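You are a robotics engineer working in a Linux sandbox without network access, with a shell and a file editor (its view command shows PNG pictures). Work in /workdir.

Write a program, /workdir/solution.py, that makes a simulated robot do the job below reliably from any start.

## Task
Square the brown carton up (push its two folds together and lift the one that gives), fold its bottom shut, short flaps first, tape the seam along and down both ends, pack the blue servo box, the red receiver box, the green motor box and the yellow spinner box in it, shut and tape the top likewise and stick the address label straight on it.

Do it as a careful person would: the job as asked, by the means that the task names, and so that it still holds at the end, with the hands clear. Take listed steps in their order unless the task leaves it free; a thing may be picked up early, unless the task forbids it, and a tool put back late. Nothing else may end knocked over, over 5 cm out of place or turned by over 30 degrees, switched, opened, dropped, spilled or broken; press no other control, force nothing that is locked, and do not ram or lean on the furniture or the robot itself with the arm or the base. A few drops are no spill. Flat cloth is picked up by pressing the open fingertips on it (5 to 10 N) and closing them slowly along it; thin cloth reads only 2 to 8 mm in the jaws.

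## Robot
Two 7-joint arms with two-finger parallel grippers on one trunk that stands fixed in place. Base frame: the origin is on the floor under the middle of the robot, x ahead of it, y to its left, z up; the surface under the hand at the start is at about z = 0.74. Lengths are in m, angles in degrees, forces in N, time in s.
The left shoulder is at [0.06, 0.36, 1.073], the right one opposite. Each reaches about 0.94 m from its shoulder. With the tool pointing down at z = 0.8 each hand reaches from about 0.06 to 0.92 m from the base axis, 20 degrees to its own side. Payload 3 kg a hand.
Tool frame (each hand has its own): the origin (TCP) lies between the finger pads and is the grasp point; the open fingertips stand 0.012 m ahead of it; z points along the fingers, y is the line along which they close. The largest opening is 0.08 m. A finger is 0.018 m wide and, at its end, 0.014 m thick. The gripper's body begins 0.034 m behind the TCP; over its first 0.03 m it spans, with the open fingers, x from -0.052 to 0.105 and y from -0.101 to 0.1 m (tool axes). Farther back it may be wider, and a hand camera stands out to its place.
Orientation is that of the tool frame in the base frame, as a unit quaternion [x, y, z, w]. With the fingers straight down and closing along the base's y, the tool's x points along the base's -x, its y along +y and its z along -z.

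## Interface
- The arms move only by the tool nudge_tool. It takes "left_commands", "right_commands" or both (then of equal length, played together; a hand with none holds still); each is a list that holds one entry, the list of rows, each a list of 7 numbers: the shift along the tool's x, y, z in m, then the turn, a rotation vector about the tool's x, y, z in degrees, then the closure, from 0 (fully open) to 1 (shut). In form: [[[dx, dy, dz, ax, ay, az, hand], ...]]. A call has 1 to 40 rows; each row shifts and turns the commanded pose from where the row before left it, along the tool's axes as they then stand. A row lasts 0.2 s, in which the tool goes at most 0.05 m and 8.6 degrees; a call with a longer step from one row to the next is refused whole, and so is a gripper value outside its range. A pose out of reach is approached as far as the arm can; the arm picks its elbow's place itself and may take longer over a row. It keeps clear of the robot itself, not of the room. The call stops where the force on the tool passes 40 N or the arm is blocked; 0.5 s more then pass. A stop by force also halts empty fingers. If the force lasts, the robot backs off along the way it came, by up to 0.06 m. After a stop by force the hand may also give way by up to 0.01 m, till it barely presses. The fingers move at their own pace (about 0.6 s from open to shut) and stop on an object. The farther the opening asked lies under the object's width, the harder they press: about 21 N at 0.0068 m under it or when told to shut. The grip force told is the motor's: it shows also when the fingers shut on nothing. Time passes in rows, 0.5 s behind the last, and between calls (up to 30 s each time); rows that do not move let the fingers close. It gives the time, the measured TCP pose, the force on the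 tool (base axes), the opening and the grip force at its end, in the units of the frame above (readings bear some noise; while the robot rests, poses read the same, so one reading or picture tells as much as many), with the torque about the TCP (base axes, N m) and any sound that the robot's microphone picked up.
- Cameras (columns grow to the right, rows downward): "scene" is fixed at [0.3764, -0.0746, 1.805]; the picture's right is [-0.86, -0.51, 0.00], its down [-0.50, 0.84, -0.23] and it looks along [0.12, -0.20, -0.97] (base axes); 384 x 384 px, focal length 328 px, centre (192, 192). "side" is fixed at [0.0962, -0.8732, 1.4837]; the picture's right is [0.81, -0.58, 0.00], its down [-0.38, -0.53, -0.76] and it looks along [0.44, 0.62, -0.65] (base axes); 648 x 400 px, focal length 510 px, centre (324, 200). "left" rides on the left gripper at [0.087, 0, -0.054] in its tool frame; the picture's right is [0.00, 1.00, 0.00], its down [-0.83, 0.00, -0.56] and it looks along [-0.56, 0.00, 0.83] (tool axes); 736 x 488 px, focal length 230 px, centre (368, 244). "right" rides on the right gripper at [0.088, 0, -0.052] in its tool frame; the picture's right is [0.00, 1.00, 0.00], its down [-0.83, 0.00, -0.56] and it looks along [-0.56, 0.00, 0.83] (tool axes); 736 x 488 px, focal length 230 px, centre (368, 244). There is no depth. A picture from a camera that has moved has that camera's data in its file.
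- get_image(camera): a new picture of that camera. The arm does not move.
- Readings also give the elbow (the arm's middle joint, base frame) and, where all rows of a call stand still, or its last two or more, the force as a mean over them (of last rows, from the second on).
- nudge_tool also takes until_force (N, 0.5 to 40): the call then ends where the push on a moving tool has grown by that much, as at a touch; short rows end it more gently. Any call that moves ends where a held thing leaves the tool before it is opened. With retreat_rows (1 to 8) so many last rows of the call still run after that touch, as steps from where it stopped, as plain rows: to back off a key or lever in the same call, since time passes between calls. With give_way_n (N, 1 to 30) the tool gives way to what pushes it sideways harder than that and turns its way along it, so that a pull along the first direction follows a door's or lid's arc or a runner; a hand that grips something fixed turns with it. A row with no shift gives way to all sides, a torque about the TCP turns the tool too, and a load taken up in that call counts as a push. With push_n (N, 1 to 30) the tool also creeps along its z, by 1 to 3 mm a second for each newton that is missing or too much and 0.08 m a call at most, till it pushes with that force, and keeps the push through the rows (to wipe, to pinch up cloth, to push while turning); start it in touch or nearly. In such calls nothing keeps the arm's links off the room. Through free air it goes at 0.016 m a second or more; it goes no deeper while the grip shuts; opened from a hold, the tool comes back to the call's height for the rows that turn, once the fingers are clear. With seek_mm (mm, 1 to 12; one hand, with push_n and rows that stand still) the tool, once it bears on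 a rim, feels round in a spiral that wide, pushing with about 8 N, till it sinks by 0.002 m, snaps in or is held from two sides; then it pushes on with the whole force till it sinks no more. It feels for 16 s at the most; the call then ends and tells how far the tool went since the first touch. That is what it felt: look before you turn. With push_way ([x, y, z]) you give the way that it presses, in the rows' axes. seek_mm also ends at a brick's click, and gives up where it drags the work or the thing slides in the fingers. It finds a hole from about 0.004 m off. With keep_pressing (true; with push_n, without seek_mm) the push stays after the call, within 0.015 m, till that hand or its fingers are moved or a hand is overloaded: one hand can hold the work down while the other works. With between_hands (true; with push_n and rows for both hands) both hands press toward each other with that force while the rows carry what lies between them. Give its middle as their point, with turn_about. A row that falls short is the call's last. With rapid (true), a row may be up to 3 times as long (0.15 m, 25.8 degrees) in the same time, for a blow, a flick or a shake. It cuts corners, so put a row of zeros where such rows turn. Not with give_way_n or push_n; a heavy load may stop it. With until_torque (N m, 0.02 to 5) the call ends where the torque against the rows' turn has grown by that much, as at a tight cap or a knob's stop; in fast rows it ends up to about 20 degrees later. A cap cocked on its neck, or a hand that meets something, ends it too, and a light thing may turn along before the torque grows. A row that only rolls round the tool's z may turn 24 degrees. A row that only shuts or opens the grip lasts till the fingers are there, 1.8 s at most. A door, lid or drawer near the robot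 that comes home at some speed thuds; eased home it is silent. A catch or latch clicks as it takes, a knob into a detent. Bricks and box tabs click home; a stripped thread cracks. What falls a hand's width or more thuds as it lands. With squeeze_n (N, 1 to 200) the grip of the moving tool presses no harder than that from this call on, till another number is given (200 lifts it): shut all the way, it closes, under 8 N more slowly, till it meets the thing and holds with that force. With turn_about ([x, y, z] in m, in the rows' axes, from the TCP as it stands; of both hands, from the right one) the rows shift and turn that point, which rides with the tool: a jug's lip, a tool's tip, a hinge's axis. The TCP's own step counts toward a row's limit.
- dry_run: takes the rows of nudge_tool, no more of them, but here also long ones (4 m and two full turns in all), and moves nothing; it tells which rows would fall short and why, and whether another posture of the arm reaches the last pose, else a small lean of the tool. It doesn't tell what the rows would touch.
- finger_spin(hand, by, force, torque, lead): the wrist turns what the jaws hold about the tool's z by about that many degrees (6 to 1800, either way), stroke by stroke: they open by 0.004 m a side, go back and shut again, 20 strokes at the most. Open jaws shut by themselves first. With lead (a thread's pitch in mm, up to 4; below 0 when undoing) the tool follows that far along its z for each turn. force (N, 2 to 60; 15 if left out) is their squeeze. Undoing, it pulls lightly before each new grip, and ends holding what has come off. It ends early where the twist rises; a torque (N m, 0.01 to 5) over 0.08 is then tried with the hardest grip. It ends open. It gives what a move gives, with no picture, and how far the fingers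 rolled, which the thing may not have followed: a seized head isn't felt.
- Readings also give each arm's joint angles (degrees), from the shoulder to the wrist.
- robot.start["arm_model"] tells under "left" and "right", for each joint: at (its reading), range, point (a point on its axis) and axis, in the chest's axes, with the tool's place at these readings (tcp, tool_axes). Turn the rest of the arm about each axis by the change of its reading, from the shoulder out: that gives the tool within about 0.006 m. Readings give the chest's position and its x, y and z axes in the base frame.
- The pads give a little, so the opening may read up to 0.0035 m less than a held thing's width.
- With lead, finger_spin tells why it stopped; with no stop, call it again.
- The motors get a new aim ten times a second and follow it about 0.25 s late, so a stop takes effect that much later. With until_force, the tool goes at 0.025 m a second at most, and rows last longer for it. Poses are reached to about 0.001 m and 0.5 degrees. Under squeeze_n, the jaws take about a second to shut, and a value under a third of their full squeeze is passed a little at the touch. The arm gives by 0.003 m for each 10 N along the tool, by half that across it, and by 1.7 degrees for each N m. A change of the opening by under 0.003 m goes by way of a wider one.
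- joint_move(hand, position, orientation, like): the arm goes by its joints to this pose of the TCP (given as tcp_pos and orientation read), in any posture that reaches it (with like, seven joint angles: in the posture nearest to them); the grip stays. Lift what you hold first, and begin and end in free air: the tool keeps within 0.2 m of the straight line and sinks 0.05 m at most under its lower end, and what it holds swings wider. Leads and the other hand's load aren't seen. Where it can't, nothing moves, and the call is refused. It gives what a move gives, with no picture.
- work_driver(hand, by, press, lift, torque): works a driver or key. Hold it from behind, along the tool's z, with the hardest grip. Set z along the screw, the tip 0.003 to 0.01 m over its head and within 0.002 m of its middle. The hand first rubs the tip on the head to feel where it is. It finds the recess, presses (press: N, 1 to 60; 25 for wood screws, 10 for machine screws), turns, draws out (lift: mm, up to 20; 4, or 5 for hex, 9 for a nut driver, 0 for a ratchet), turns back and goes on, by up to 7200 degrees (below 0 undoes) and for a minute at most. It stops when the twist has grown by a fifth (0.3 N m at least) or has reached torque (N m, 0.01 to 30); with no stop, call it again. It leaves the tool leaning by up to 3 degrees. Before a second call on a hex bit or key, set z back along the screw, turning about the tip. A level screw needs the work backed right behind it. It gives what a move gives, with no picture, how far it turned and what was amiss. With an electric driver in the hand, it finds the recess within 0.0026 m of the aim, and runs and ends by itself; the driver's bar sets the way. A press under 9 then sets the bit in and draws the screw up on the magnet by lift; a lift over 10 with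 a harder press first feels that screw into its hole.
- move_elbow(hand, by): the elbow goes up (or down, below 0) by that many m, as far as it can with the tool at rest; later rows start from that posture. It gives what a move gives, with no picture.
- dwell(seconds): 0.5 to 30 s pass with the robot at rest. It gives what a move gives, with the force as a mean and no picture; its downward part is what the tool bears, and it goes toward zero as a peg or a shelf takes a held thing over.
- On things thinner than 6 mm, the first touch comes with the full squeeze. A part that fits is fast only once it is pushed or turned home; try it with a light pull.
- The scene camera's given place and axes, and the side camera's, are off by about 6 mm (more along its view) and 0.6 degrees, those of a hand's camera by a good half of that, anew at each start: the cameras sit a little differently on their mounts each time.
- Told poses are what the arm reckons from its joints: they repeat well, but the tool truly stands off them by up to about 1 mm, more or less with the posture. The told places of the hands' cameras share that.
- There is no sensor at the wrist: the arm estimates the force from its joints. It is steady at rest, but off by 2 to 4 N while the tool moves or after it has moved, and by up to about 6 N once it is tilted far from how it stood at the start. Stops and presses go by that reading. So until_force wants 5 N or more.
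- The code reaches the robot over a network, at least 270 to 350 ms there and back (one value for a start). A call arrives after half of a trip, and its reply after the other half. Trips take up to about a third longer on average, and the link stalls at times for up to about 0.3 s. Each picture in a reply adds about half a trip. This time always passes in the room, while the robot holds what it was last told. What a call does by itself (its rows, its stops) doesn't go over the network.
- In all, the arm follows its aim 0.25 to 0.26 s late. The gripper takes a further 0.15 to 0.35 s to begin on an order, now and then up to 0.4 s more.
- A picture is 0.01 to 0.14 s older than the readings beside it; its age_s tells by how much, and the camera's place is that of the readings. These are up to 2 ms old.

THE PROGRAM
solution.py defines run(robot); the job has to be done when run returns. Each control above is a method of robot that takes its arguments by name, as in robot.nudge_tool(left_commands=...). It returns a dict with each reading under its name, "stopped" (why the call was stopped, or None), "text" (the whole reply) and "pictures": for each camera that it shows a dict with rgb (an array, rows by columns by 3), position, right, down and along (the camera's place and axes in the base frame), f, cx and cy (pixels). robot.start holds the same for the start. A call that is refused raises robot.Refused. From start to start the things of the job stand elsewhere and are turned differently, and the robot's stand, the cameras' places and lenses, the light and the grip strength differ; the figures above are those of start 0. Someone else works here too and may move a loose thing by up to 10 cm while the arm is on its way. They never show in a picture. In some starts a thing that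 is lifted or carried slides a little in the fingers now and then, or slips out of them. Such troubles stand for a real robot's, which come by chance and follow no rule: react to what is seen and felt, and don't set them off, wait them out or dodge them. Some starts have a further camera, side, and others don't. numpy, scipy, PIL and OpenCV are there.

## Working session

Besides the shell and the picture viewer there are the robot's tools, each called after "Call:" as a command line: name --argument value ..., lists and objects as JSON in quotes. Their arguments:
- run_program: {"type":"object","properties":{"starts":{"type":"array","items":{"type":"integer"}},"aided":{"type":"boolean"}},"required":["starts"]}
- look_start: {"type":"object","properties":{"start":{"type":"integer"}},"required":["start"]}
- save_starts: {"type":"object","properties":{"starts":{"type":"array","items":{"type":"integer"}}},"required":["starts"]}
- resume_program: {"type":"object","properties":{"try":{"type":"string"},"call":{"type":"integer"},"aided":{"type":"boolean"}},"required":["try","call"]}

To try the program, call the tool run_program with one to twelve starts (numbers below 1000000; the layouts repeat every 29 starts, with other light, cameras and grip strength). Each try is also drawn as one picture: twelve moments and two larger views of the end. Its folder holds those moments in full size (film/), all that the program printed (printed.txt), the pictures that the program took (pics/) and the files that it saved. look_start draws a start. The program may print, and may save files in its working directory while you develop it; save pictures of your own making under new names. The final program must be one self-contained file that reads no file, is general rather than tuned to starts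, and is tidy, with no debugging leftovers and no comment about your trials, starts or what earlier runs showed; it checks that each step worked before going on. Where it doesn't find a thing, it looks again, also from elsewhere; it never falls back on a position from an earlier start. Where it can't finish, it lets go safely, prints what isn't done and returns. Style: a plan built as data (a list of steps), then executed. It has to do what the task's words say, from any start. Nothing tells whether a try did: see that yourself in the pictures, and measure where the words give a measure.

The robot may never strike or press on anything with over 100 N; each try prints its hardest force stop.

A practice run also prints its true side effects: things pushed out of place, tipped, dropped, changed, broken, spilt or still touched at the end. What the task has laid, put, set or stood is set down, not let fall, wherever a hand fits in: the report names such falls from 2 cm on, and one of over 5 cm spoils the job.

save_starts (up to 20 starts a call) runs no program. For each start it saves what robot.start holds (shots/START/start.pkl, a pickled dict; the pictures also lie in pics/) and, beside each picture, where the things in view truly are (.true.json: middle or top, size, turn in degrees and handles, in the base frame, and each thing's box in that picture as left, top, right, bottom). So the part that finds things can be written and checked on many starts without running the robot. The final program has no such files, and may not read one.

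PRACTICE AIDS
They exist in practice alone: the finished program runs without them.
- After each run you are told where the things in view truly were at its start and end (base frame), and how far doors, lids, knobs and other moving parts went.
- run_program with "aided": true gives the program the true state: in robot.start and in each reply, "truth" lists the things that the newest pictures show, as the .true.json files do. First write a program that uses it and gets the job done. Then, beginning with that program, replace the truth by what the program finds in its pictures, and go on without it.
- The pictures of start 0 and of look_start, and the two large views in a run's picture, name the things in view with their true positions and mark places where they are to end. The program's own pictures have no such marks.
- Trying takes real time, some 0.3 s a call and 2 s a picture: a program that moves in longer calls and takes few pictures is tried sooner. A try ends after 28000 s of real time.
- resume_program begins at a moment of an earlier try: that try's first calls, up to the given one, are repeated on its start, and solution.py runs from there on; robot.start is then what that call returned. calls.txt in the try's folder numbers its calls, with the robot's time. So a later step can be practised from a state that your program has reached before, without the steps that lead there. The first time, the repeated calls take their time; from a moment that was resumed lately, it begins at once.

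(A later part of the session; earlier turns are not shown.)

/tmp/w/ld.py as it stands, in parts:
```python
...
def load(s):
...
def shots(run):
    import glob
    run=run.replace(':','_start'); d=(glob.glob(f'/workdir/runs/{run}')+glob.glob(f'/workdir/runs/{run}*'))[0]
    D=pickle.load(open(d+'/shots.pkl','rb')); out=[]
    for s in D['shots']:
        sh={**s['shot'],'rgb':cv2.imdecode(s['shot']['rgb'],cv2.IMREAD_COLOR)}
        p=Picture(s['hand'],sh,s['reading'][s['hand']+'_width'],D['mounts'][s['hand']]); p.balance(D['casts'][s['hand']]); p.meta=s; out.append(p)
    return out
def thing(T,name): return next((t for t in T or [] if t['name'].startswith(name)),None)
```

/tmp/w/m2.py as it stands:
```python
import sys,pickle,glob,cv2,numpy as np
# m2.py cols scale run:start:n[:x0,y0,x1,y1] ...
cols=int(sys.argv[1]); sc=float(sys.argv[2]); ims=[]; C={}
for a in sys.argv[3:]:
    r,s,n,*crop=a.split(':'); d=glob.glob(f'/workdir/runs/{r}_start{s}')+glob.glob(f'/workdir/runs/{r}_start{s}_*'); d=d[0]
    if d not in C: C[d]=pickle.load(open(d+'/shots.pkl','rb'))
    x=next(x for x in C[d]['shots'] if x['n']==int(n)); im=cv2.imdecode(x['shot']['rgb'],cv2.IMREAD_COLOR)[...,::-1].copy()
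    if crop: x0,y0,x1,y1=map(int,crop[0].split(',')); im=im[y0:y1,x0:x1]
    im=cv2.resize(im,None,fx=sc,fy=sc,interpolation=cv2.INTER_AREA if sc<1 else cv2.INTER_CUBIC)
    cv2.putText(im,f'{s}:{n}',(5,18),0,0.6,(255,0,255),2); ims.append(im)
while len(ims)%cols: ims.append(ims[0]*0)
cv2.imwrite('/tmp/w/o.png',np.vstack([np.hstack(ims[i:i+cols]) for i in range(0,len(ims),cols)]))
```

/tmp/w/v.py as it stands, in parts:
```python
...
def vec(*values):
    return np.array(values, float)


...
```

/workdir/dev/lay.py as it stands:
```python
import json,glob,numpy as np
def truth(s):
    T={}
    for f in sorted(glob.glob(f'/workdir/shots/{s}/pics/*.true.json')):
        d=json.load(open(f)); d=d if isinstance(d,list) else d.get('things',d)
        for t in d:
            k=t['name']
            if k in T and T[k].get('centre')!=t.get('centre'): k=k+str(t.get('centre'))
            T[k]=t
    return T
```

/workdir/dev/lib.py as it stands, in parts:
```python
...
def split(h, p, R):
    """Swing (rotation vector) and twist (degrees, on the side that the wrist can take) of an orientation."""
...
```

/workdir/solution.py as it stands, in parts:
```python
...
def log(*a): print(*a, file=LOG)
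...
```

View /tmp/w/o.png

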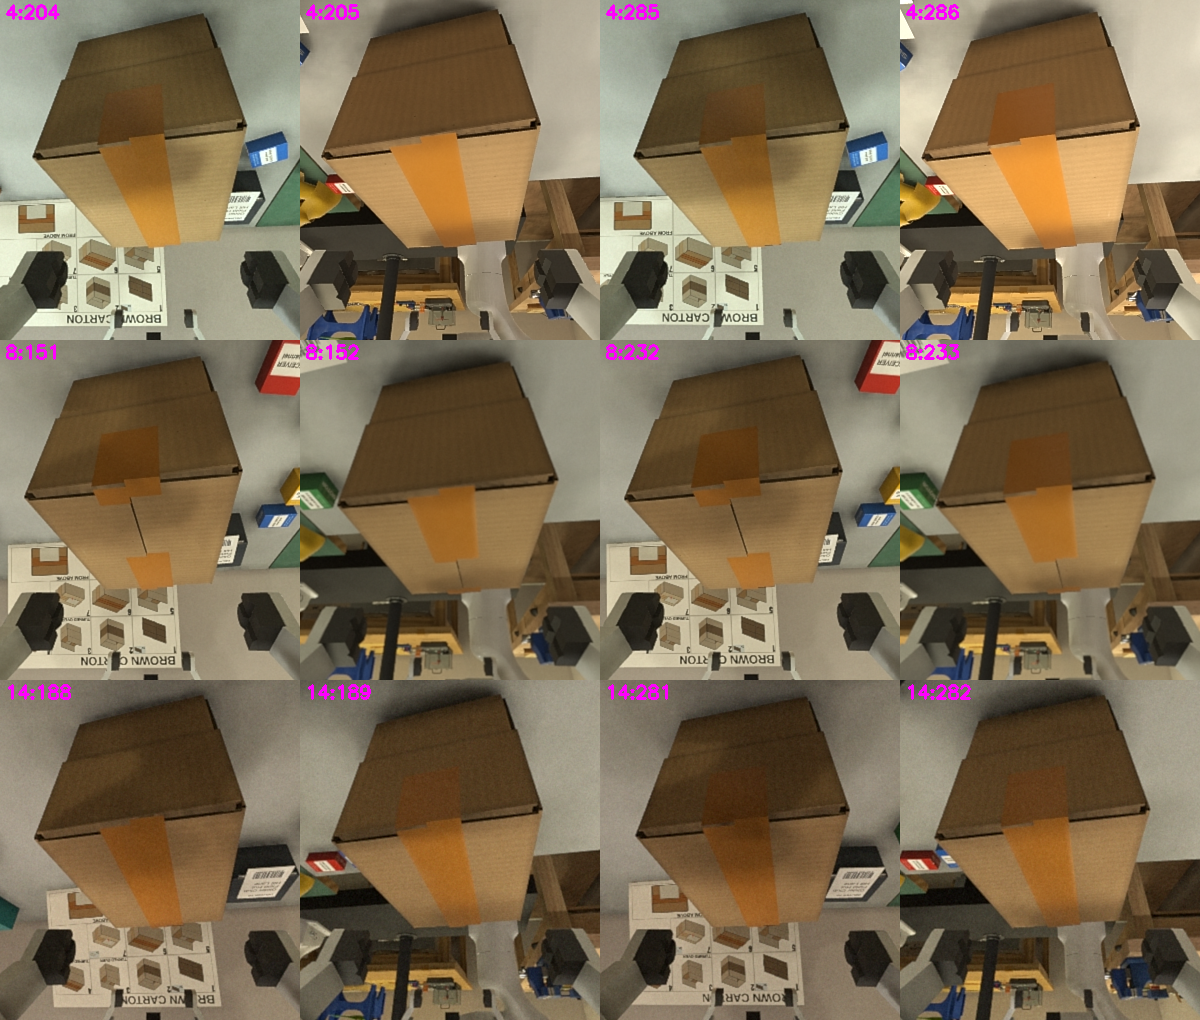

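```bash
cd /workdir; python3 - <<'E'
import re
for s in (4,8,14,19):
    out=[];cur=None;sl=''
    for l in open(f'runs/057_start{s}/log.txt'):
        if 'SLIDE red' in l: sl=l.split()[2]+'/'+l.split()[3]
        m=re.match(r'\[(\d+)\] nudge tape:(\d+) .*?\|([LR]) (\S+) F(\S+) w(\S+)',l)
        if m:
            n,line,h,p,F,w=m.groups()
            if line=='1701': cur=[f'{s} c{n}']; out.append(cur)
            if cur is not None and h=='R' and line in('1701','1702','1707'):
                F=F.split(','); cur.append(f"{F[0]},{F[2]}"+'r'*l.count('rip')+'S'*l.count('snap')+(f' ({sl})' if len(cur) in (2,5,7,9) else ''))
        if 'TAPE' in l and cur is not None: cur.append(l.strip()[5:]); cur=None
    for o in out: print(' | '.join(o))
E
grep -n "shut_long_flaps(0.065)" -A8 solution.py | head -12; /tmp/w/l 057:8 96 135
```

```text
4 c165 | 1,-2 | 2,-2 (-3.7,-0.5/0.7) | 6,-4 | 4,-3 | 3,-3 (-3.9,-0.7/0.9) | 3,6rrrr | 2,5rrrr (-4.2,-0.6/0.6) | -3,-1r | -6,-1 (-3.4,-1.0/0.6) | -5,0r | 0,-2 | 2,-2 | 1,-4S | [1.  0.9 0. ]
4 c246 | 2,-3 | 2,-1 (-2.8,-0.6/0.4) | 8,-3r | 7,-4r | 5,1r (-3.9,-0.7/0.7) | 4,5rrr | 4,7rrrrr (-3.6,-0.8/0.4) | -2,-0r | -6,-2 (-2.6,-0.9/0.4) | -2,0r | 1,-3 | 3,-2 | 2,-4S | [1.  0.9 1. ]
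4 c465 | 2,-2 | 2,-1 (-2.4,0.1/0.6) | 9,-4r | 7,-3r | 6,2r (-2.6,-1.1/0.6) | 4,6rrrr | 2,9rrrr (-2.4,-1.1/0.7) | -1,-1r | -7,-1 (0.7,-3.0/-0.3) | -2,-0r | 2,-2 | 3,-2 | 2,-4S | [1. 1. 1.]
8 c112 | 4,-6 | 4,-5 (-2.0,-0.8/0.4) | 7,-7 | 7,-5 | 6,-7 (-2.1,-1.3/0.5) | 6,-1rrrr | 5,-6rS (-4.6,-0.2/0.8) | 2,-6rr | -2,-6 (-1.0,-1.5/0.5) | -2,-5r | 3,-5 | 5,-6 | 4,-6S | [0.56 1.   0.  ]
8 c193 | 6,-6 | 5,-5 (-1.5,-1.4/-0.3) | 9,-7r | 8,-6r | 5,-4 (-4.3,-0.6/0.7) | 7,-1rrr | 5,-6rS (-4.4,-0.7/0.5) | 3,-5rr | -1,-5 (-1.7,-1.3/0.4) | 0,-5r | 4,-8 | 5,-6 | 5,-5S | [0.56 1.   1.  ]
8 c278 | 4,-5 | 4,-5 (-1.3,-1.1/0.5) | 9,-7r | 8,-5r | 6,-5 (-4.1,-0.4/1.0) | 5,3rrrr | 5,-5rrrr (-4.2,-0.3/0.8) | 2,-5r | -2,-5 (-0.5,-1.5/0.6) | -1,-5r | 4,-8 | 4,-5 | 6,-6S | [1. 1. 1.]
8 c535 | 5,-8 | 3,-5 (0.7,-1.4/5.4) | 10,-6r | 8,-6 | 5,-7 (-4.9,0.2/6.2) | 8,6rrrr | 6,-4rrrr (-1.6,-1.1/5.5) | 2,-6r | 6,-6 (0.7,-2.0/5.3) | [1.  0.4 1. ]
8 c603 | 6,-7 | 5,-7 (-0.9,-1.1/0.3) | 9,-9r | 7,-5r | 5,-6 (-4.2,-0.5/0.8) | 6,2rrrr | 5,-6rrrr (-3.4,-0.8/0.5) | 4,-5 | -3,-6r (-1.2,-1.4/0.4) | 0,-6r | 3,-6 | 5,-5 | 6,-7S | [1. 1. 1.]
14 c148 | 1,-4 | 0,-3 (0.4,-0.1/1.3) | 5,-4r | 5,-2r | 5,-3 (0.7,-0.3/1.0) | 4,9r | 1,4rrrr (-0.8,-0.5/-0.2) | 2,7r | -1,6 (-0.7,-0.1/1.2) | -0,7r | -2,13rr | 3,12r | 0,-4r | [1. 0. 1.]
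14 c242 | 1,-4 | -0,-3 (-2.0,-1.4/0.2) | 7,-4r | 4,-5r | 5,-1r (-0.5,-2.0/-0.1) | 2,5r | 3,3rrrr (-1.7,-1.6/0.4) | -2,-3r | -6,-4 (-3.2,-1.1/0.7) | -6,-2r | 0,-4 | 0,-3 | 1,-3S | [1.  1.  0.9]
14 c437 | 1,-4 | 1,-4 (-2.2,0.5/0.7) | 8,-4r | 6,-4r | 6,2r (-0.3,-1.4/0.2) | 3,7 | 3,6rrrr (-1.6,-1.3/-0.2) | -0,-4r | -4,-3 (-2.1,-0.5/0.9) | -5,-3r | 0,-4 | 2,-5 | 0,-5S | [1. 1. 1.]
19 c168 | -3,-4 | -4,-3 (-2.6,0.1/1.0) | 0,-5r | -1,-3 | -2,-2 (-1.1,-0.9/0.5) | -3,4rrrr | -3,7rrrrr (-1.4,-0.8/0.4) | -7,-3r | -11,-2 (-3.0,-0.2/0.8) | -13,-1r | -5,-4 | -3,-4 | -4,-4S | [1. 1. 1.]
19 c365 | -4,-3 | -3,-2 (-3.0,-0.3/0.8) | 1,-4r | 0,-4r | 1,-2r (-0.2,-1.3/0.3) | -2,7 | -4,0rrrrrr (-2.6,-1.5/-0.5) | -5,-4r | -10,-3 (-6.8,-0.4/2.3) | -9,-2r | -4,-4 | -4,-3 | -3,-5S | [1. 1. 1.]
1693:        self.shut_long_flaps(0.065)
1694-        arms.shift("left", Z * 0.009)
1695-        arms.opening["left"] = 0.024
1696-        arms.move(left=placed(site, [over_seam(top, 0.007)]), pace=0.012)
1697-        arms.move(left=placed(site, [over_seam(top, -0.005)]), pace=0.004)
1698-        arms.shift("right", Z * 0.03)
1699-        self.carton.angles[:] = 90
1700-        handle = self.take_gun()
1701-        arms.sweep("right", placed(site, [taping(LENGTH + 0.035, top + 0.11, 100)])[0], pace=0.03, degrees=5)
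[98] shut_long_flaps:1530 t253 |L 626,-273,934 F-1,5,10 w0.0 |R 626,-350,934 F2,-5,8 w0.0 ## Bb=90 Bt=1 Fb=90 Lb=90 Rb=90 
[99] tape:1694 t254 |L 626,-273,940 F0,3,4 w0.0 ## Fb=81 
[100] tape:1696 t257 |L 498,-308,941 F1,-0,3 w24.1 ## C[550,-234,866 y-179 t90] Bt=0 Bw=88 Fb=83 Lw=92 Rw=92 
[101] tape:1697 t258 |L 498,-308,933 F-1,1,11 w24.0 ## Fb=90 
[102] tape:1698 t259 |R 626,-349,959 F2,-1,-1 w0.0
[103] grip_gun:1628 t263 |R 590,-757,938 F1,-1,-2 w55.8 ## C[550,-235,866 y-179 t90] 
   FIT gun 778,-742 15.6 q0.70 d -0,-1 0.4
[105] home_in:1324 t265 |R 589,-760,838 F2,0,-2 w55.8 ## C[550,-234,866 y-179 t90] 
   FIT gun 779,-743 15.4 q0.66 d 1,-1 -0.2
[107] home_in:1324 t269 |R 590,-760,777 F2,-1,-1 w55.8
[108] grip_gun:1630 t272 |R 590,-760,778 F2,-1,-1 w21.9 ## gun[628,-731,769 y16 t0] 
   SLIDE red 1.8,2.5 -0.9 q0.97
[110] take_gun:1653 t274 |R 589,-761,808 F1,-1,-5 w21.9 ## C[550,-235,866 y-179 t90] gun[628,-732,799 y15 t0] 
[111] take_gun:1654 t276 |R 590,-761,1027 F1,-3,-5 w21.9 ## C[550,-234,866 y-179 t90] gun[628,-732,1018 y15 t0] 
[112] tape:1701 t284 |R 768,-318,1206 F4,-1,-6 w21.9 ## C[550,-235,866 y-179 t90] gun[778,-309,1159 y178 t90] 
[113] get_i tape:1702 ## gun[778,-309,1160 y178 t90] 
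   SLIDE red -2.0,-0.8 0.4 q0.92
[114] tape:1702 t287 |R 788,-317,1029 F4,-0,-5 w21.9 ## C[550,-234,866 y-179 t90] gun[788,-308,982 y-179 t90] 
[115] get_i tape:1702 ## C[550,-235,866 y-179 t90] 
   SLIDE red -0.7,-1.5 0.2 q0.85
[116] tape:1702 t290 |R 774,-316,1041 F7,-0,-7 w21.9 ## gun[773,-307,994 y-179 t90] 
   SLIDE red -1.5,-1.7 0.4 q0.89
[118] tape:1702 t293 |R 774,-315,1078 F7,1,-5 w21.9 ## gun[773,-306,1031 y-179 t90] 
[119] get_i tape:1702 ## gun[773,-307,1031 y-179 t90] 
   SLIDE red -2.1,-1.3 0.5 q0.94
[120] tape:1702 t298 |R 733,-316,1107 F6,-1,-7 w21.9 ## C[550,-234,866 y-179 t90] gun[743,-308,1060 y-178 t90] 
[121] get_i tape:1702 ## gun[743,-307,1060 y-178 t90] 
   SLIDE red -1.4,-1.2 0.3 q0.90
[122] tape:1702 t304 |R 616,-318,1118 F6,-1,-1 w21.9 <heard: rip, rip, rip, rip> ## gun[637,-308,1075 y1 t90] 
[123] tape:1703 t306 |L 498,-228,998 F-2,-1,2 w24.0 ## gun[637,-308,1075 y-1 t90] 
[124] tape:1705 t309 |L 561,-244,942 F0,2,2 w0.0 ## gun[637,-308,1076 y-2 t90] 
[125] tape:1706 t310 |L 560,-245,933 F-2,2,13 w0.0 ## C[550,-235,866 y-179 t90] gun[637,-308,1076 y-3 t90] 
   SLIDE red -4.6,-0.2 0.8 q0.88
[127] tape:1707 t318 |R 385,-320,1109 F5,-1,-6 w21.9 <heard: rip, snap> ## gun[422,-311,1079 y0 t89] 
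[128] get_i tape:1707 ## gun[422,-311,1080 y-1 t89] 
   SLIDE red -1.0,-1.5 0.5 q0.83
[129] tape:1707 t323 |R 322,-319,1063 F2,0,-6 w22.3 <heard: rip, rip> ## C[553,-234,866 y-179 t90] gun[366,-309,1046 y0 t90] 
[130] tape:1707 t328 |R 280,-319,1009 F-2,-1,-6 w22.8 ## gun[328,-310,1007 y0 t90] 
   SLIDE red -1.0,-0.7 -1.2 q0.51
[132] tape:1707 t331 |R 281,-319,972 F-2,-2,-5 w23.0 <heard: rip> ## gun[329,-309,970 y2 t90] 
   SLIDE red -1.2,-1.0 -1.0 q0.48
[134] tape:1707 t338 |R 353,-319,1043 F3,-1,-5 w23.0 ## gun[391,-308,1015 y3 t91] 
[135] get_i tape:1707 ## gun[391,-309,1015 y3 t91] 
   SLIDE red -2.5,-1.2 1.3 q0.42
```

```bash
cd /workdir; grep -ln push_n dev/* runs/*/solution.py 2>/dev/null | head -20; grep -h -m3 push_n dev/*.py | cut -c1-220; ls runs | tr '\n' ' ' | cut -c1-900; /tmp/w/l 057:14 146 178
```

```text
003_start10 004_start10 005_start10 006_start10 007_start10 008_start10 009_start10 010_start10 011_start10 012_start10 013_start10 014_start10 015_start10 016_start10 017_start10 018_start10 019_start10 020_start10 021_start10 022_start10 023_start10 024_start10 025_start10 026_start10 027_start10 028_start10 029_start10 030_start10 031_start10 032_start1 032_start10 032_start2 032_start3 032_start4 032_start5 033_start10 034_start10 035_start10 036_start10 037_start10 038_start10 039_start10 040_start10 041_start10 042_start10 043_start10 044_start10 045_start10 046_start10 047_start0 047_start25 047_start26 047_start27 047_start3 047_start4 048_start0 048_start25 048_start27 048_start4 049_start0 049_start10 049_start7 050_start0 050_start10 051_start10 052_start10 053_start10 054_start10 055_start10 056_start12 056_start14 056_start19 056_start22 056_start25 056_start3 056_start4 056
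[146] take_gun:1653 t374 |R 506,-724,807 F-1,0,-4 w21.8 ## gun[552,-708,799 y-1 t0] 
[147] take_gun:1654 t377 |R 506,-724,1027 F1,1,-6 w21.8 ## gun[552,-708,1019 y-1 t0] 
[148] tape:1701 t384 |R 771,-320,1207 F1,2,-4 w21.8 ## gun[781,-311,1158 y178 t90] 
[149] get_i tape:1702 ## gun[780,-311,1158 y177 t90] 
   SLIDE red 0.4,-0.1 1.3 q0.90
[150] tape:1702 t388 |R 790,-320,1027 F0,3,-3 w21.8 ## gun[789,-313,978 y-178 t89] 
   SLIDE red 1.0,-0.0 0.8 q0.91
[152] tape:1702 t391 |R 776,-320,1040 F5,2,-4 w21.8 <heard: rip> ## C[553,-236,867 y-179 t90] gun[776,-312,991 y-179 t89] 
[153] get_i tape:1702 ## gun[776,-312,990 y-179 t89] 
   SLIDE red 0.6,-0.5 1.1 q0.90
[154] tape:1702 t394 |R 776,-319,1076 F5,3,-2 w21.8 <heard: rip> ## C[553,-236,866 y-179 t90] gun[776,-311,1027 y-179 t89] 
   SLIDE red 0.7,-0.3 1.0 q0.94
[156] tape:1702 t400 |R 737,-318,1104 F5,4,-3 w21.8 ## gun[746,-311,1056 y-176 t89] 
   SLIDE red 0.2,-0.1 1.1 q0.91
[158] tape:1702 t405 |R 620,-318,1120 F4,2,9 w26.9 <heard: rip> ## C[552,-236,866 y-179 t90] gun[654,-311,1080 y-2 t89] 
[159] tape:1703 t408 |L 501,-226,998 F-0,-1,0 w24.0
[160] tape:1705 t411 |L 564,-243,943 F-0,0,0 w0.0
[161] tape:1706 t412 |L 564,-243,933 F-1,1,10 w0.0 ## C[552,-237,866 y-179 t90] 
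   SLIDE red -0.8,-0.5 -0.2 q0.08
[163] tape:1707 t420 |R 391,-317,1106 F1,3,4 w22.6 <heard: rip, rip, rip, rip> ## gun[431,-309,1076 y0 t90] 
   SLIDE red -0.7,-0.1 1.2 q0.70
[165] tape:1707 t426 |R 326,-316,1064 F2,2,7 w22.9 <heard: rip> ## gun[374,-309,1052 y-1 t90] 
[166] tape:1707 t431 |R 286,-316,1009 F-1,3,6 w23.2 ## gun[336,-308,1014 y0 t90] 
   SLIDE red -4.4,-0.2 2.7 q0.34
[168] tape:1707 t434 |R 288,-317,972 F-0,3,7 w27.0 <heard: rip> ## gun[337,-308,987 y0 t90] 
   SLIDE red 6.4,3.3 1.0 q0.07
[170] tape:1707 t441 |R 358,-316,1045 F-2,2,13 w32.0 <heard: rip, rip> ## gun[411,-308,1038 y0 t90] 
   SLIDE red -0.8,-0.4 -0.1 q0.05
[172] tape:1707 t444 |R 314,-317,1044 F3,3,12 w32.3 <heard: rip> ## gun[367,-308,1037 y0 t90] 
   SLIDE red 1.1,0.6 0.2 q0.02
[174] tape:1707 t447 |R 325,-316,1149 F0,3,-4 w22.1 <heard: rip> ## gun[366,-307,1108 y1 t90] 
[175] tape:1708 t451 |L 565,-93,1082 F-2,-0,-2 w0.0 ## C[552,-236,866 y-179 t90] gun[366,-308,1107 y1 t90] 
[176] return_gun:1661 t454 |R 326,-316,1149 F1,3,-2 w22.1 ## gun[366,-308,1108 y1 t90] 
[177] return_gun:1662 t456 |R 422,-549,1150 F1,2,-3 w22.0 <heard: snap> ## gun[463,-541,1109 y1 t90] 
[178] return_gun:1663 t462 |R 509,-724,1028 F2,2,-5 w21.8 ## gun[564,-707,1019 y-1 t1] 
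```

```bash
cd /workdir; cat > /tmp/w/tp.py <<'E'
import re,sys,glob
for d in sorted(sum((glob.glob(f'/workdir/runs/{a}*') for a in sys.argv[1:]),[])):
    out=[];cur=None;sl=''
    for l in open(d+'/log.txt'):
        if 'SLIDE red' in l: sl=l.split()[2]
        m=re.match(r'\[(\d+)\] nudge tape:(\d+) .*?\|R (\S+) F(\S+) w(\S+)',l)
        if m:
            n,line,p,F,w=m.groups()
            if float(w)<5: cur=None; continue
            if cur is None: cur=[f'{d.split("start")[1]} c{n}']; out.append(cur); F0=[float(x) for x in F.split(',')]
            F=[float(x)-y for x,y in zip(F.split(','),F0)]
            if len(cur)==2: F0=[a+b for a,b in zip(F,F0)]; F=[0,0,0]
            cur.append(f"{F[0]:.0f},{F[2]:.0f}"+'r'*l.count('rip')+'S'*l.count('snap')+(f' w{w}' if float(w)>22.3 else '')+('!' if 'STOP' in l else ''))
        if 'TAPE' in l and cur is not None: cur.append(l.strip()[5:]); cur=None
    for o in out: print(o[0],' | '.join(o[3:]))
E
python3 /tmp/w/tp.py 057; grep -E "^\[(250|251|252|445|446|447)\]" runs/057_start14/log.txt | sed -E 's/ q-?[0-9]+(,-?[0-9]+){6}//g' | cut -c1-200;  grep -E "^\[(373|375)\]" runs/057_start19/log.txt | sed -E 's/ q-?[0-9]+(,-?[0-9]+){6}//g' | cut -c1-200; for s in 4 8 12 14 19; do grep -m1 -h "grasp_force" runs/057_start$s/*.txt | head -1; done; cd /tmp/w; python3 m2.py 3 0.6 057:14:155 057:14:157 057:14:162 057:4:172 057:4:174 057:4:179
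```

```text
14 c148 5,-1r | 5,1r | 5,0 | 4,12r w26.9 | 1,7rrrr w22.6 | 2,10r w22.9 | -1,9 w23.2 | -0,10r w27.0 | -2,16rr w32.0 | 3,15r w32.3 | 0,-1r | [1. 0. 1.]
14 c242 7,-1r | 4,-2r | 5,2r | 2,8r | 3,6rrrr | -2,0r | -6,-1 | -6,1r | 0,-1 | 0,0 | 1,0S | [1.  1.  0.9]
14 c437 7,0r | 5,0r w22.4 | 5,6r w22.4 | 2,11 w27.2 | 2,10rrrr | -1,0r | -5,1 | -6,1r | -1,0 | 1,-1 | -1,-1S | [1. 1. 1.]
19 c168 4,-2r | 3,0 | 2,1 | 1,7rrrr | 1,10rrrrr | -3,0r | -7,1 w22.6 | -9,2r w22.7 | -1,-1 w22.7 | 1,-1 w22.7 | 0,-1S w22.7 | [1. 1. 1.]
19 c365 4,-2r | 3,-2r | 4,0r w22.4 | 1,9 w27.7 | -1,2rrrrrr w23.4 | -2,-2r | -7,-1 | -6,0r | -1,-2 | -1,-1 | 0,-3S | [1. 1. 1.]
4 c165 4,-2 | 2,-1 | 1,-1 | 1,8rrrr | 0,7rrrr | -5,1r | -8,1 | -7,2r | -2,0 | 0,0 | -1,-2S | [1.  0.9 0. ]
4 c246 6,-2r | 5,-3r | 3,2r | 2,6rrr | 2,8rrrrr | -4,1r | -8,-1 | -4,1r | -1,-2 | 1,-1 | 0,-3S | [1.  0.9 1. ]
4 c465 7,-3r | 5,-2r | 4,3r | 2,7rrrr | 0,10rrrr | -3,0r | -9,0 | -4,1r | 0,-1 | 1,-1 | 0,-3S | [1. 1. 1.]
8 c112 3,-2 | 3,0 | 2,-2 | 2,4rrrr | 1,-1rS | -2,-1rr | -6,-1 w22.8 | -6,0r w23.0 | -1,0 w23.0 | 1,-1 w23.0 | 0,-1S w22.8 | [0.56 1.   0.  ]
8 c193 4,-2r | 3,-1r | 0,1 | 2,4rrr | 0,-1rS | -2,0rr | -6,0 | -5,0r | -1,-3 | 0,-1 | 0,0S | [0.56 1.   1.  ]
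8 c278 5,-2r | 4,0r | 2,0 | 1,8rrrr | 1,0rrrr | -2,0r | -6,0 | -5,0r | 0,-3 | 0,0 | 2,-1S | [1. 1. 1.]
8 c535 7,-1r w22.4 | 5,-1 w22.4 | 2,-2 | 5,11rrrr | 3,1rrrr | -1,-1r | 3,-1 w27.2! | [1.  0.4 1. ]
8 c603 4,-2r | 2,2r | 0,1 | 1,9rrrr | 0,1rrrr | -1,2 | -8,1r | -5,1r | -2,1 | 0,2 | 1,0S | [1. 1. 1.]
[250] nudge tape:1702 t628 |R 738,-314,1107 F5,3,-1 w22.1 <heard: rip> ## gun[748,-306,1057 y-180 t90] 
[252] nudge tape:1702 t634 |R 620,-316,1121 F2,2,5 w21.8 <heard: rip> ## gun[641,-308,1076 y2 t90] 
[445] nudge tape:1702 t1114 |R 718,-321,1033 F6,3,2 w22.4 <heard: rip> ## gun[729,-314,983 y180 t90] 
[447] nudge tape:1702 t1120 |R 602,-315,1046 F3,4,7 w27.2 ## red[543,-345,755 y178 t0] gun[635,-309,1006 y-2 t90] 
[373] nudge tape:1702 t923 |R 726,-320,1032 F1,-2,-2 w22.4 <heard: rip> ## gre[551,-345,787 y178 t0] gun[737,-312,982 y-180 t90] 
[375] nudge tape:1702 t928 |R 610,-314,1047 F-2,-2,7 w27.7 ## blu[554,-274,759 y-93 t3] gre[551,-346,787 y178 t0] red[551,-341,755 y178 t0] gun[645,-307,1006 y-3 t90] yel[556,-276,791 y88 t3] 
```

View /tmp/w/o.png

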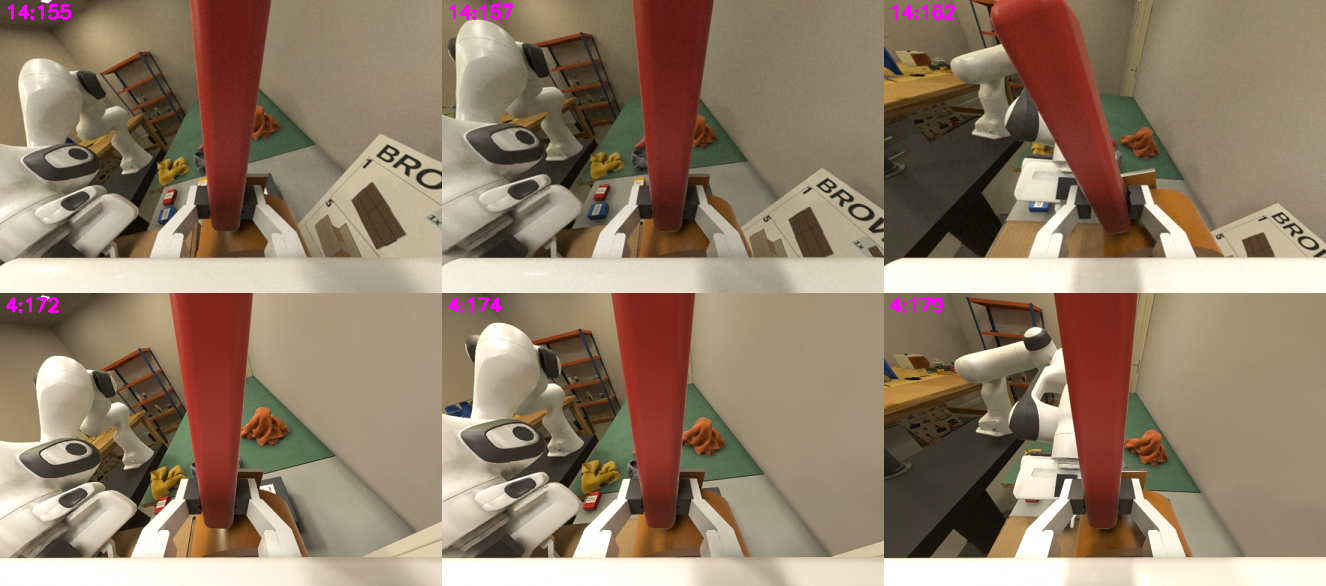

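```bash
cd /tmp/w; cat > tq.py <<'E'
from ld import *
import glob
for d in sorted(sum((glob.glob(f'/workdir/runs/{a}*') for a in sys.argv[1:]),[])):
    D=pickle.load(open(d+'/shots.pkl','rb')); row=[]
    for s in D['shots']:
        if s['who'].startswith('take_gun') and row: print(d[-2:],' | '.join(row)); row=[]
        if s['who'].startswith('tape:') and s['reading']['right_width']<0.04:
            r=s['reading']; R=Rotation.from_quat(r['right_orientation']).as_matrix(); T=R.T@r['right_ft_torque']; F=R.T@r['right_contact_force']
            row.append(f"{T[2]:.2f}"+(f" g{r['right_grasp_force']:.0f}" if not row else ''))
    if row: print(d[-2:],' | '.join(row))
E
python3 tq.py 057
```

```text
14 0.24 g38 | 0.15 | -0.70 | -0.43 | -0.32 | -0.43 | -0.27 | -0.70 | -1.39 | -2.02 | -1.99
14 0.13 g37 | 0.20 | -1.02 | -0.75 | -0.55 | 0.35 | -0.40 | 1.10 | 0.97 | 0.49 | 0.35
14 0.03 g37 | 0.11 | -0.92 | -0.75 | -0.18 | -0.49 | -0.15 | 0.99 | 0.95 | 0.48 | 0.36
19 0.27 g30 | -0.01 | -0.66 | -0.66 | -0.19 | 0.13 | -0.65 | 1.07 | 0.92 | 0.34 | 0.22
19 0.18 g30 | -0.04 | -0.82 | -0.61 | -0.54 | -0.33 | 0.02 | 1.01 | 0.85 | 0.26 | 0.38
t4 -0.25 g40 | -0.13 | -0.75 | -0.42 | -0.12 | -0.05 | -0.35 | 0.73 | 0.62 | 0.06 | 0.04
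t4 0.04 g40 | -0.17 | -1.05 | -1.02 | -0.36 | 0.06 | -0.56 | 0.78 | 0.52 | 0.07 | 0.19
t4 -0.24 g40 | -0.21 | -1.23 | -1.09 | -0.53 | 0.13 | -0.33 | 0.79 | 0.47 | 0.04 | 0.07
t8 -0.23 g26 | -0.19 | -0.54 | -0.30 | -0.04 | 0.04 | 0.10 | 0.71 | 0.78 | -0.01 | 0.04
t8 -0.25 g25 | -0.15 | -0.92 | -0.40 | -0.03 | 0.08 | 0.03 | 0.80 | 0.61 | 0.10 | 0.14
t8 -0.03 g26 | -0.15 | -0.87 | -0.68 | -0.15 | 0.14 | -0.00 | 0.66 | 0.70 | 0.08 | 0.11
t8 -0.12 g26 | 0.03 | -0.64 | -0.41 | -0.02 | 0.13 | 0.26
t8 -0.10 g26 | -0.07 | -0.83 | -0.59 | 0.09 | 0.05 | 0.15 | 0.67 | 0.69 | 0.14 | 0.20
```

```bash
cd /tmp/w; cat > ts.py <<'E'
from ld import *
import glob,re
for d in sorted(sum((glob.glob(f'/workdir/runs/{a}*') for a in sys.argv[1:]),[])):
    D=pickle.load(open(d+'/shots.pkl','rb')); row=[]
    SL=[l.split()[2].split(',')[0] for l in open(d+'/log.txt') if 'SLIDE red' in l]
    i=0
    for s in D['shots']:
        if s['who'].startswith('bring') :
            continue
        if s['who'].startswith('take_gun') and row: print(d[-2:],' '.join(row)); row=[]
        if s['who'].startswith(('tape:','take_gun')) and s['reading']['right_width']<0.04:
            r=s['reading']; R=Rotation.from_quat(r['right_orientation']).as_matrix(); g=thing(s['truth'],'red tape gun')
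            if g: c=R.T@(vec(*g['centre'])-r['right_tcp_pos'])*1000; row.append(f"{c[0]:.0f}")
    if row: print(d[-2:],' '.join(row))
E
python3 ts.py 057_start4 057_start8 057_start14; for s in 4 8 14; do grep -B1 "SLIDE red" /workdir/runs/057_start$s/log.txt | grep -v "^--" | awk '/SLIDE/{split($3,a,","); if (prev ~ /take_gun|grip_gun/) printf "\n"; printf "%s ", a[1]} {prev=$0}'; done; python3 m2.py 3 3 057:8:109:290,250,450,400 057:8:126:290,250,450,400 057:8:128:290,250,450,400
```

```text
14 -45 -46 -46 -47 -46 -46 -44 -46 -45 -43 -38 -38
14 -48 -49 -48 -48 -48 -48 -48 -47 -48 -48 -47 -48
14 -48 -48 -49 -48 -47 -47 -43 -45 -45 -45 -45 -46
t4 -49 -49 -48 -48 -49 -48 -49 -49 -49 -48 -49 -49
t4 -47 -47 -47 -47 -47 -47 -47 -47 -47 -47 -48 -48
t4 -47 -47 -46 -47 -46 -47 -47 -48 -47 -47 -47 -47
t8 -44 -44 -44 -44 -44 -45 -44 -44 -45 -46 -45 -45
t8 -44 -45 -44 -43 -44 -45 -45 -45 -46 -45 -46 -45
t8 -45 -45 -46 -45 -46 -46 -46 -46 -46 -47 -46 -46
t8 -44 -43 -43 -43 -43 -43 -44 -43
t8 -45 -43 -44 -43 -44 -44 -44 -45 -45 -45 -44 -45
-1.3 
1.2 -3.7 -3.8 -4.0 -3.9 -4.2 -4.2 -3.4 -1.2 -0.3 -0.5 -2.4 
1.1 -2.8 -3.6 -3.6 -3.9 -4.0 -3.6 -2.6 -2.2 -2.2 -1.0 -3.0 -1.1 
1.5 -2.4 -2.9 -3.1 -2.6 -3.3 -2.4 0.7 -2.1 -1.2 -2.7 -3.7 
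1.8 -2.0 -0.7 -1.5 -2.1 -1.4 -4.6 -1.0 -1.0 -1.2 -2.5 -2.0 
1.6 -1.5 -1.3 -3.8 -4.3 -1.3 -4.4 -1.7 -2.4 -1.8 -1.1 -1.4 
-0.0 -1.3 -0.9 -3.9 -4.1 -0.8 -4.2 -0.5 -0.8 -1.6 -2.1 -1.1 -5.3 
-0.0 0.7 0.8 -5.1 -4.9 0.6 -1.6 0.7 
0.3 -0.9 -0.7 -4.4 -4.2 -2.1 -3.4 -1.2 -1.5 -2.0 -0.9 -2.0 
-1.1 0.4 1.0 0.6 0.7 0.2 -0.8 -0.7 -4.4 6.4 -0.8 1.1 
0.9 -2.0 -2.4 -0.7 -0.5 -1.8 -1.7 -3.2 -0.8 -1.6 -2.9 -2.0 -1.0 
0.9 -2.2 -2.6 1.2 -0.3 0.3 -1.6 -2.1 -1.0 -1.5 -1.6 -0.7 
```

View /tmp/w/o.png

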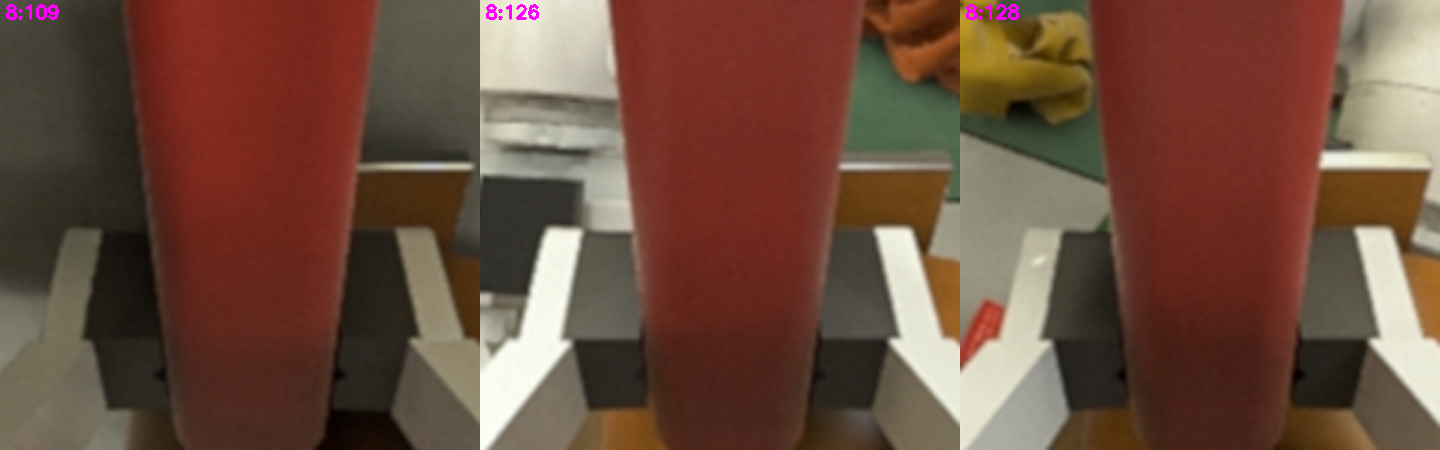

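```bash
cd /workdir; echo 8-top; Q=1 /tmp/w/l 057:8 531 558 | grep -v "SLIDE\|get_i" | cut -c1-160 | tail -12; echo 8-left; Q=1 W=230 /tmp/w/l 057:8 231 237; echo 12-square; /tmp/w/l 057:12 81 103 | cut -c1-150
```

```text
8-top
[548] tape:1706 t1264 |L 538,-242,859 F-2,2,12 w0.0 q-99,-55,138,91,111,49,-110 ## 
[550] tape:1707 t1271 |R 366,-324,1033 F6,-0,-4 w21.9 q86,20,-119,154,66,118,-7 <heard: rip, rip, rip, rip> ## gun[403,-313,1002 y3 t90] 
[552] tape:1707 t1277 |R 302,-326,987 F2,-0,-6 w21.9 q84,16,-121,163,58,112,-36 <heard: rip> ## gun[347,-315,970 y3 t90] 
[553] tape:1707 t1280 |R 283,-329,962 F6,0,-6 w27.2 q103,5,-144,166,53,102,-45 STOP stopped in row 11 (right hand): the arm was blocked (arm near the robot's bo
   TROUBLE Trouble("stopped in row 11 (right hand): the arm was blocked (arm near the robot's body)")
   peak 13 
==== 99 find the things again after call 553 cpu 37
[554] dwell let_go:1768 t1282 |L 538,-242,860 F1,0,3 w0.0 q-99,-55,138,91,111,49,-110 |R 283,-328,963 F6,0,-6 w27.2 q103,5,-143,166,53,102,-45 ## gun[329,-320,9
[555] draw_off:1760 t1284 |L 538,-242,860 F2,0,2 w4.1 q-99,-54,138,91,111,49,-110 ## 
[556] draw_off:1762 t1285 |L 536,-219,877 F0,0,1 w4.1 q-98,-50,136,97,110,50,-112
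[557] draw_off:1763 t1290 |L 350,350,1101 F-2,0,-0 w4.1 q-133,62,146,155,-30,83,33 ## gun[329,-320,939 y-3 t88] 
[558] return_gun:1661 t1294 |R 281,-328,1150 F6,0,-6 w21.9 q91,47,-145,160,60,148,-30 <heard: snap> ## C[543,-232,792 y3 t90] gun[335,-337,1138 y-25 t78] 
8-left
[231] is_taped:1714 t556 |L 437,-292,1011 F-1,-1,-0 w79.6 q45,37,24,81,-39,59,77 |R 679,-315,1012 F2,-1,-1 w79.9 q-21,34,32,82,-12,90,-163
   TAPE [0.56 1.   1.  ]
   TROUBLE Trouble("the tape doesn't cover the seam and both ends")
   peak 12 
==== 99 find the things again after call 233 cpu 26
[234] dwell let_go:1768 t558 |L 438,-292,1011 F0,-1,0 w79.6 q45,37,24,81,-39,59,77 |R 679,-315,1012 F2,-1,-1 w79.9 q-21,34,32,82,-12,90,-163
[235] draw_off:1760 t559 |L 438,-292,1011 F0,-1,0 w79.6 q45,37,24,81,-39,59,77
[236] draw_off:1760 t560 |R 679,-315,1012 F2,-1,-1 w79.9 q-21,34,32,82,-12,90,-163
[237] draw_off:1762 t562 |L 433,-291,1022 F-2,1,1 w79.6 q46,36,24,81,-38,60,77 |R 686,-315,1030 F1,-1,-2 w79.9 q-25,36,38,78,-15,94,-161 <left hand out of reach, approached as far as the arm can: row 2 (row 2: the arm would meet t
   TROUBLE OutOfReach('left hand out of reach, approached as far as the arm can: row 2 (row 2: the arm would meet the other arm; short by 0.009 m and 0.0 degrees
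   peak 3 
==== 99 find the things again after call 237 cpu 26
12-square
[81] square_up:1450 t184 |L 561,-175,855 F-1,0,-1 w0.0 |R 530,-575,854 F-2,-0,1 w0.0
   FIT card 552,-306 -4.9 q0.68 d 0,-5 -0.4
[84] square_up:1452 t187 |L 562,-175,762 F-1,2,-2 w0.0 |R 530,-574,762 F-2,-1,1 w0.0
[85] square_up:1453 t192 |L 563,-187,754 F-1,21,4 w0.0 |R 530,-562,771 F-2,-19,2 w0.0 ## C[553,-301,742 y-95 t0] Bw=172 Lw=8 Rw=8 
[86] square_up:1455 t197 |L 562,-186,755 F0,5,-2 w0.0 |R 535,-513,866 F-1,-4,1 w0.0 ## C[552,-303,744 y-95 t1] Bw=128 Lw=52 Rw=52 
[87] square_up:1455 t202 |L 561,-185,755 F0,6,-2 w0.0 |R 543,-412,905 F-2,-4,0 w0.0 ## C[548,-339,747 y-95 t1] Bw=74 Lw=106 Rw=106 
[88] square_up:1457 t205 |R 544,-404,896 F-1,-3,4 w0.0 ## C[548,-344,744 y-95 t1] Bw=68 Lw=112 Rw=112 
[89] square_up:1458 t208 |L 569,-86,955 F-1,1,-2 w0.0 ## C[549,-324,742 y-95 t0] Bw=76 Lw=104 Rw=104 
[90] square_up:1459 t211 |R 547,-359,871 F-2,-1,1 w0.0 ## C[549,-314,742 y-95 t0] Bw=59 Lw=121 Rw=121 
[91] square_up:1460 t214 |R 549,-341,856 F-3,-1,2 w0.0 ## C[551,-300,742 y-95 t0] Bw=54 Lw=126 Rw=126 
[92] dwell square_up:1461 t216 |L 569,-86,955 F-2,1,-1 w0.0 |R 549,-342,856 F-3,-1,1 w0.0 ## Bw=55 Lw=125 Rw=125 
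[93] square_up:1463 t222 |R 530,-553,953 F-1,0,-0 w0.0 ## C[553,-278,742 y-95 t0] Bw=104 Lw=76 Rw=76 
[94] see_carton:1300 t226 |L 504,-229,1030 F-0,0,-1 w79.5 |R 593,-452,1030 F-2,1,0 w79.5
   SEE 552,-277 y-4.9 a77 sk0 q0.69 err -1.4,0.6 y0.1 true 76
   TROUBLE Trouble("the carton isn't square")
   peak 21 
==== 99 find the things again after call 96 cpu 28
[97] dwell let_go:1768 t229 |L 504,-229,1030 F-0,0,-1 w79.5 |R 593,-452,1030 F-2,0,1 w79.5
[98] draw_off:1760 t230 |L 504,-229,1030 F-0,0,-1 w79.5
[99] draw_off:1760 t232 |R 593,-452,1030 F-2,0,1 w79.5
[100] draw_off:1762 t233 |L 502,-223,1060 F1,0,-1 w79.5 |R 594,-457,1060 F-1,1,-1 w79.5
[101] draw_off:1763 t238 |L 351,350,1100 F1,0,-1 w79.5 |R 450,-620,1100 F-1,0,1 w79.5
[102] see_carton:1300 t244 |L 505,-184,1026 F-0,0,-1 w79.5 |R 595,-406,1026 F-1,-0,-0 w79.5
   SEE 554,-279 y-4.7 a76 sk0 q0.71 err 1.1,-0.8 y0.3 true 76
```

```bash
cd /workdir; echo 19-square; /tmp/w/l 057:19 53 72 | cut -c1-150; echo 12-gun; Q=1 /tmp/w/l 057:12 183 191; Q=1 /tmp/w/l 057:12 231 237; grep -h STOCK runs/057_start12/log.txt | cut -c1-250 | head -2
```

```text
19-square
[53] square_up:1450 t121 |L 541,-174,855 F-1,-1,-0 w0.0 |R 542,-574,855 F2,0,1 w0.0
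   FIT card 541,-304 -0.3 q0.66 d -0,-4 -0.6
[56] square_up:1452 t124 |L 540,-174,762 F1,1,0 w0.0 |R 542,-575,762 F0,0,0 w0.0
[57] square_up:1453 t129 |L 542,-186,754 F-3,19,4 w0.0 |R 542,-562,771 F1,-18,2 w0.0 ## C[541,-300,742 y-91 t0] Bw=172 Lw=8 Rw=8 
[58] square_up:1455 t134 |L 540,-185,755 F1,2,-0 w0.0 |R 542,-512,866 F-1,-4,1 w0.0 ## C[540,-302,744 y-90 t1] Bw=128 Lw=52 Rw=52 
[59] square_up:1455 t139 |L 540,-184,755 F-0,2,-1 w0.0 |R 542,-411,904 F0,-3,2 w0.0 ## C[539,-339,747 y-90 t1] Bw=74 Lw=106 Rw=106 
[60] square_up:1457 t142 |R 542,-404,896 F2,-0,4 w0.0 ## C[540,-344,744 y-90 t1] Bw=68 Lw=112 Rw=112 
[61] square_up:1458 t145 |L 540,-84,956 F-0,-0,1 w0.0 ## C[539,-339,742 y-90 t0] Bw=71 Lw=109 Rw=109 
[62] square_up:1459 t148 |R 542,-358,870 F1,2,1 w0.0 ## C[539,-314,742 y-90 t0] Bw=59 Lw=121 Rw=121 
[63] square_up:1460 t150 |R 542,-341,855 F0,1,3 w0.0 ## C[539,-300,742 y-90 t0] Bw=54 Lw=126 Rw=126 
[64] dwell square_up:1461 t153 |L 540,-85,956 F-1,-1,1 w0.0 |R 542,-341,855 F1,1,4 w0.0
[65] square_up:1463 t158 |R 542,-553,953 F2,1,0 w0.0 ## C[539,-294,742 y-90 t0] Bw=103 Lw=77 Rw=77 
[66] see_carton:1300 t162 |L 496,-228,1031 F1,2,0 w79.8 |R 586,-451,1030 F-1,-1,-1 w80.0
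   SEE 537,-295 y-0.2 a78 sk0 q0.65 err -2.3,-1.2 y-0.2 true 77
   TROUBLE Trouble("the carton isn't square")
   peak 20 
==== 99 find the things again after call 68 cpu 21
[69] dwell let_go:1768 t165 |L 496,-228,1031 F1,1,-0 w79.8 |R 586,-451,1030 F-1,-1,-1 w80.0
[70] draw_off:1760 t166 |L 496,-228,1031 F1,1,-0 w79.8
[71] draw_off:1760 t168 |R 586,-451,1030 F-1,-1,-0 w80.0
[72] draw_off:1762 t169 |L 494,-223,1059 F-1,-0,-1 w79.8 |R 588,-456,1060 F-1,-1,-1 w80.0
12-gun
[183] grip_gun:1628 t451 |R 635,-750,937 F-1,2,-1 w56.0 q-19,35,-19,90,13,57,-57
   FIT gun 823,-735 14.7 q0.59 d -1,-3 -0.7
[185] home_in:1324 t453 |R 634,-750,837 F-1,1,1 w56.0 q-21,44,-16,92,15,47,-58
   FIT gun 823,-734 15.0 q0.64 d 0,1 0.3
[187] home_in:1324 t457 |R 635,-750,788 F-1,0,0 w56.0 q-22,49,-15,90,16,43,-58 STOP stopped in row 2 (right hand): the force on the tool changed by as much as was asked; 
   TROUBLE Trouble('the hand met something at the tape gun')
   peak 11 
==== 99 find the things again after call 187 cpu 34
[188] dwell let_go:1768 t459 |L 498,-307,936 F-0,0,4 w24.1 q43,44,17,85,-41,27,45 |R 634,-750,788 F-1,-1,3 w56.1 q-22,49,-15,91,16,43,-58 ## 
[189] draw_off:1760 t461 |L 498,-307,939 F-1,1,4 w44.0 q43,43,17,85,-41,28,45 ## C[555,-232,866 y-177 t90] Bb=86 Bw=92 Fb=85 Lw=88 Rw=88 
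[190] draw_off:1760 t463 |R 634,-750,788 F-0,2,3 w76.0 q-22,49,-14,90,16,43,-58 ## C[555,-231,866 y-177 t90] 
[191] draw_off:1762 t464 |L 487,-297,959 F-2,0,1 w44.2 q42,39,18,90,-40,28,45 |R 634,-750,817 F-1,-0,-1 w76.2 q-21,45,-15,91,15,46,-58 ## C[550,-228,866 y180 t90] Bb=70 F
[232] home_in:1324 t558 |R 634,-751,837 F-1,0,-0 w55.9 q-11,47,-28,90,27,50,-64
   FIT gun 823,-734 15.0 q0.60 d -0,0 0.1
[234] home_in:1324 t562 |R 634,-751,788 F-2,0,0 w55.9 q-12,52,-26,90,28,45,-65 STOP stopped in row 2 (right hand): the force on the tool changed by as much as was asked; 
   TROUBLE Trouble('the hand met something at the tape gun')
   peak 12 
==== 99 find the things again after call 234 cpu 39
[235] dwell let_go:1768 t564 |L 502,-307,937 F-0,0,4 w24.2 q64,42,-9,87,-9,22,26 |R 634,-751,788 F-2,1,1 w55.9 q-12,52,-26,90,28,45,-65
[236] draw_off:1760 t566 |L 501,-308,939 F-1,0,4 w44.0 q64,42,-9,87,-9,22,26 ## C[556,-233,866 y-177 t90] Bb=86 Bw=91 Fb=84 Lb=89 Lw=89 Rw=89 
[237] draw_off:1760 t567 |R 633,-750,788 F-2,1,1 w75.7 q-12,52,-26,90,28,46,-65 STOP stopped in row 1 (right hand): the force on the tool passed its limit at 40 N (the re
   TROUBLE Trouble('stopped in row 1 (right hand): the force on the tool passed its limit at 40 N (the readings are from after the stop); the commanded pose is n
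   peak 5 
==== 99 find the things again after call 237 cpu 39
   STOCK front 0.448 mat -0.032 leaflet 0.896 carton 672,-369,-24 gun 824,-734,14 1 feeder 839,-206,28 blue 576,-90,75 h28 z740 red 502,-120,179 h24 z740 green 593,-181,233 h40 z740 yellow 527,-273,80 h36 z740
   STOCK front 0.448 mat -0.032 leaflet 0.896 carton 554,-279,-5 gun 825,-732,15 1 feeder 839,-206,28 blue 711,-89,99 h28 z740 red 743,-178,89 h24 z740 green 493,-727,94 h40 z740 yellow 651,-770,181 h36 z740
```

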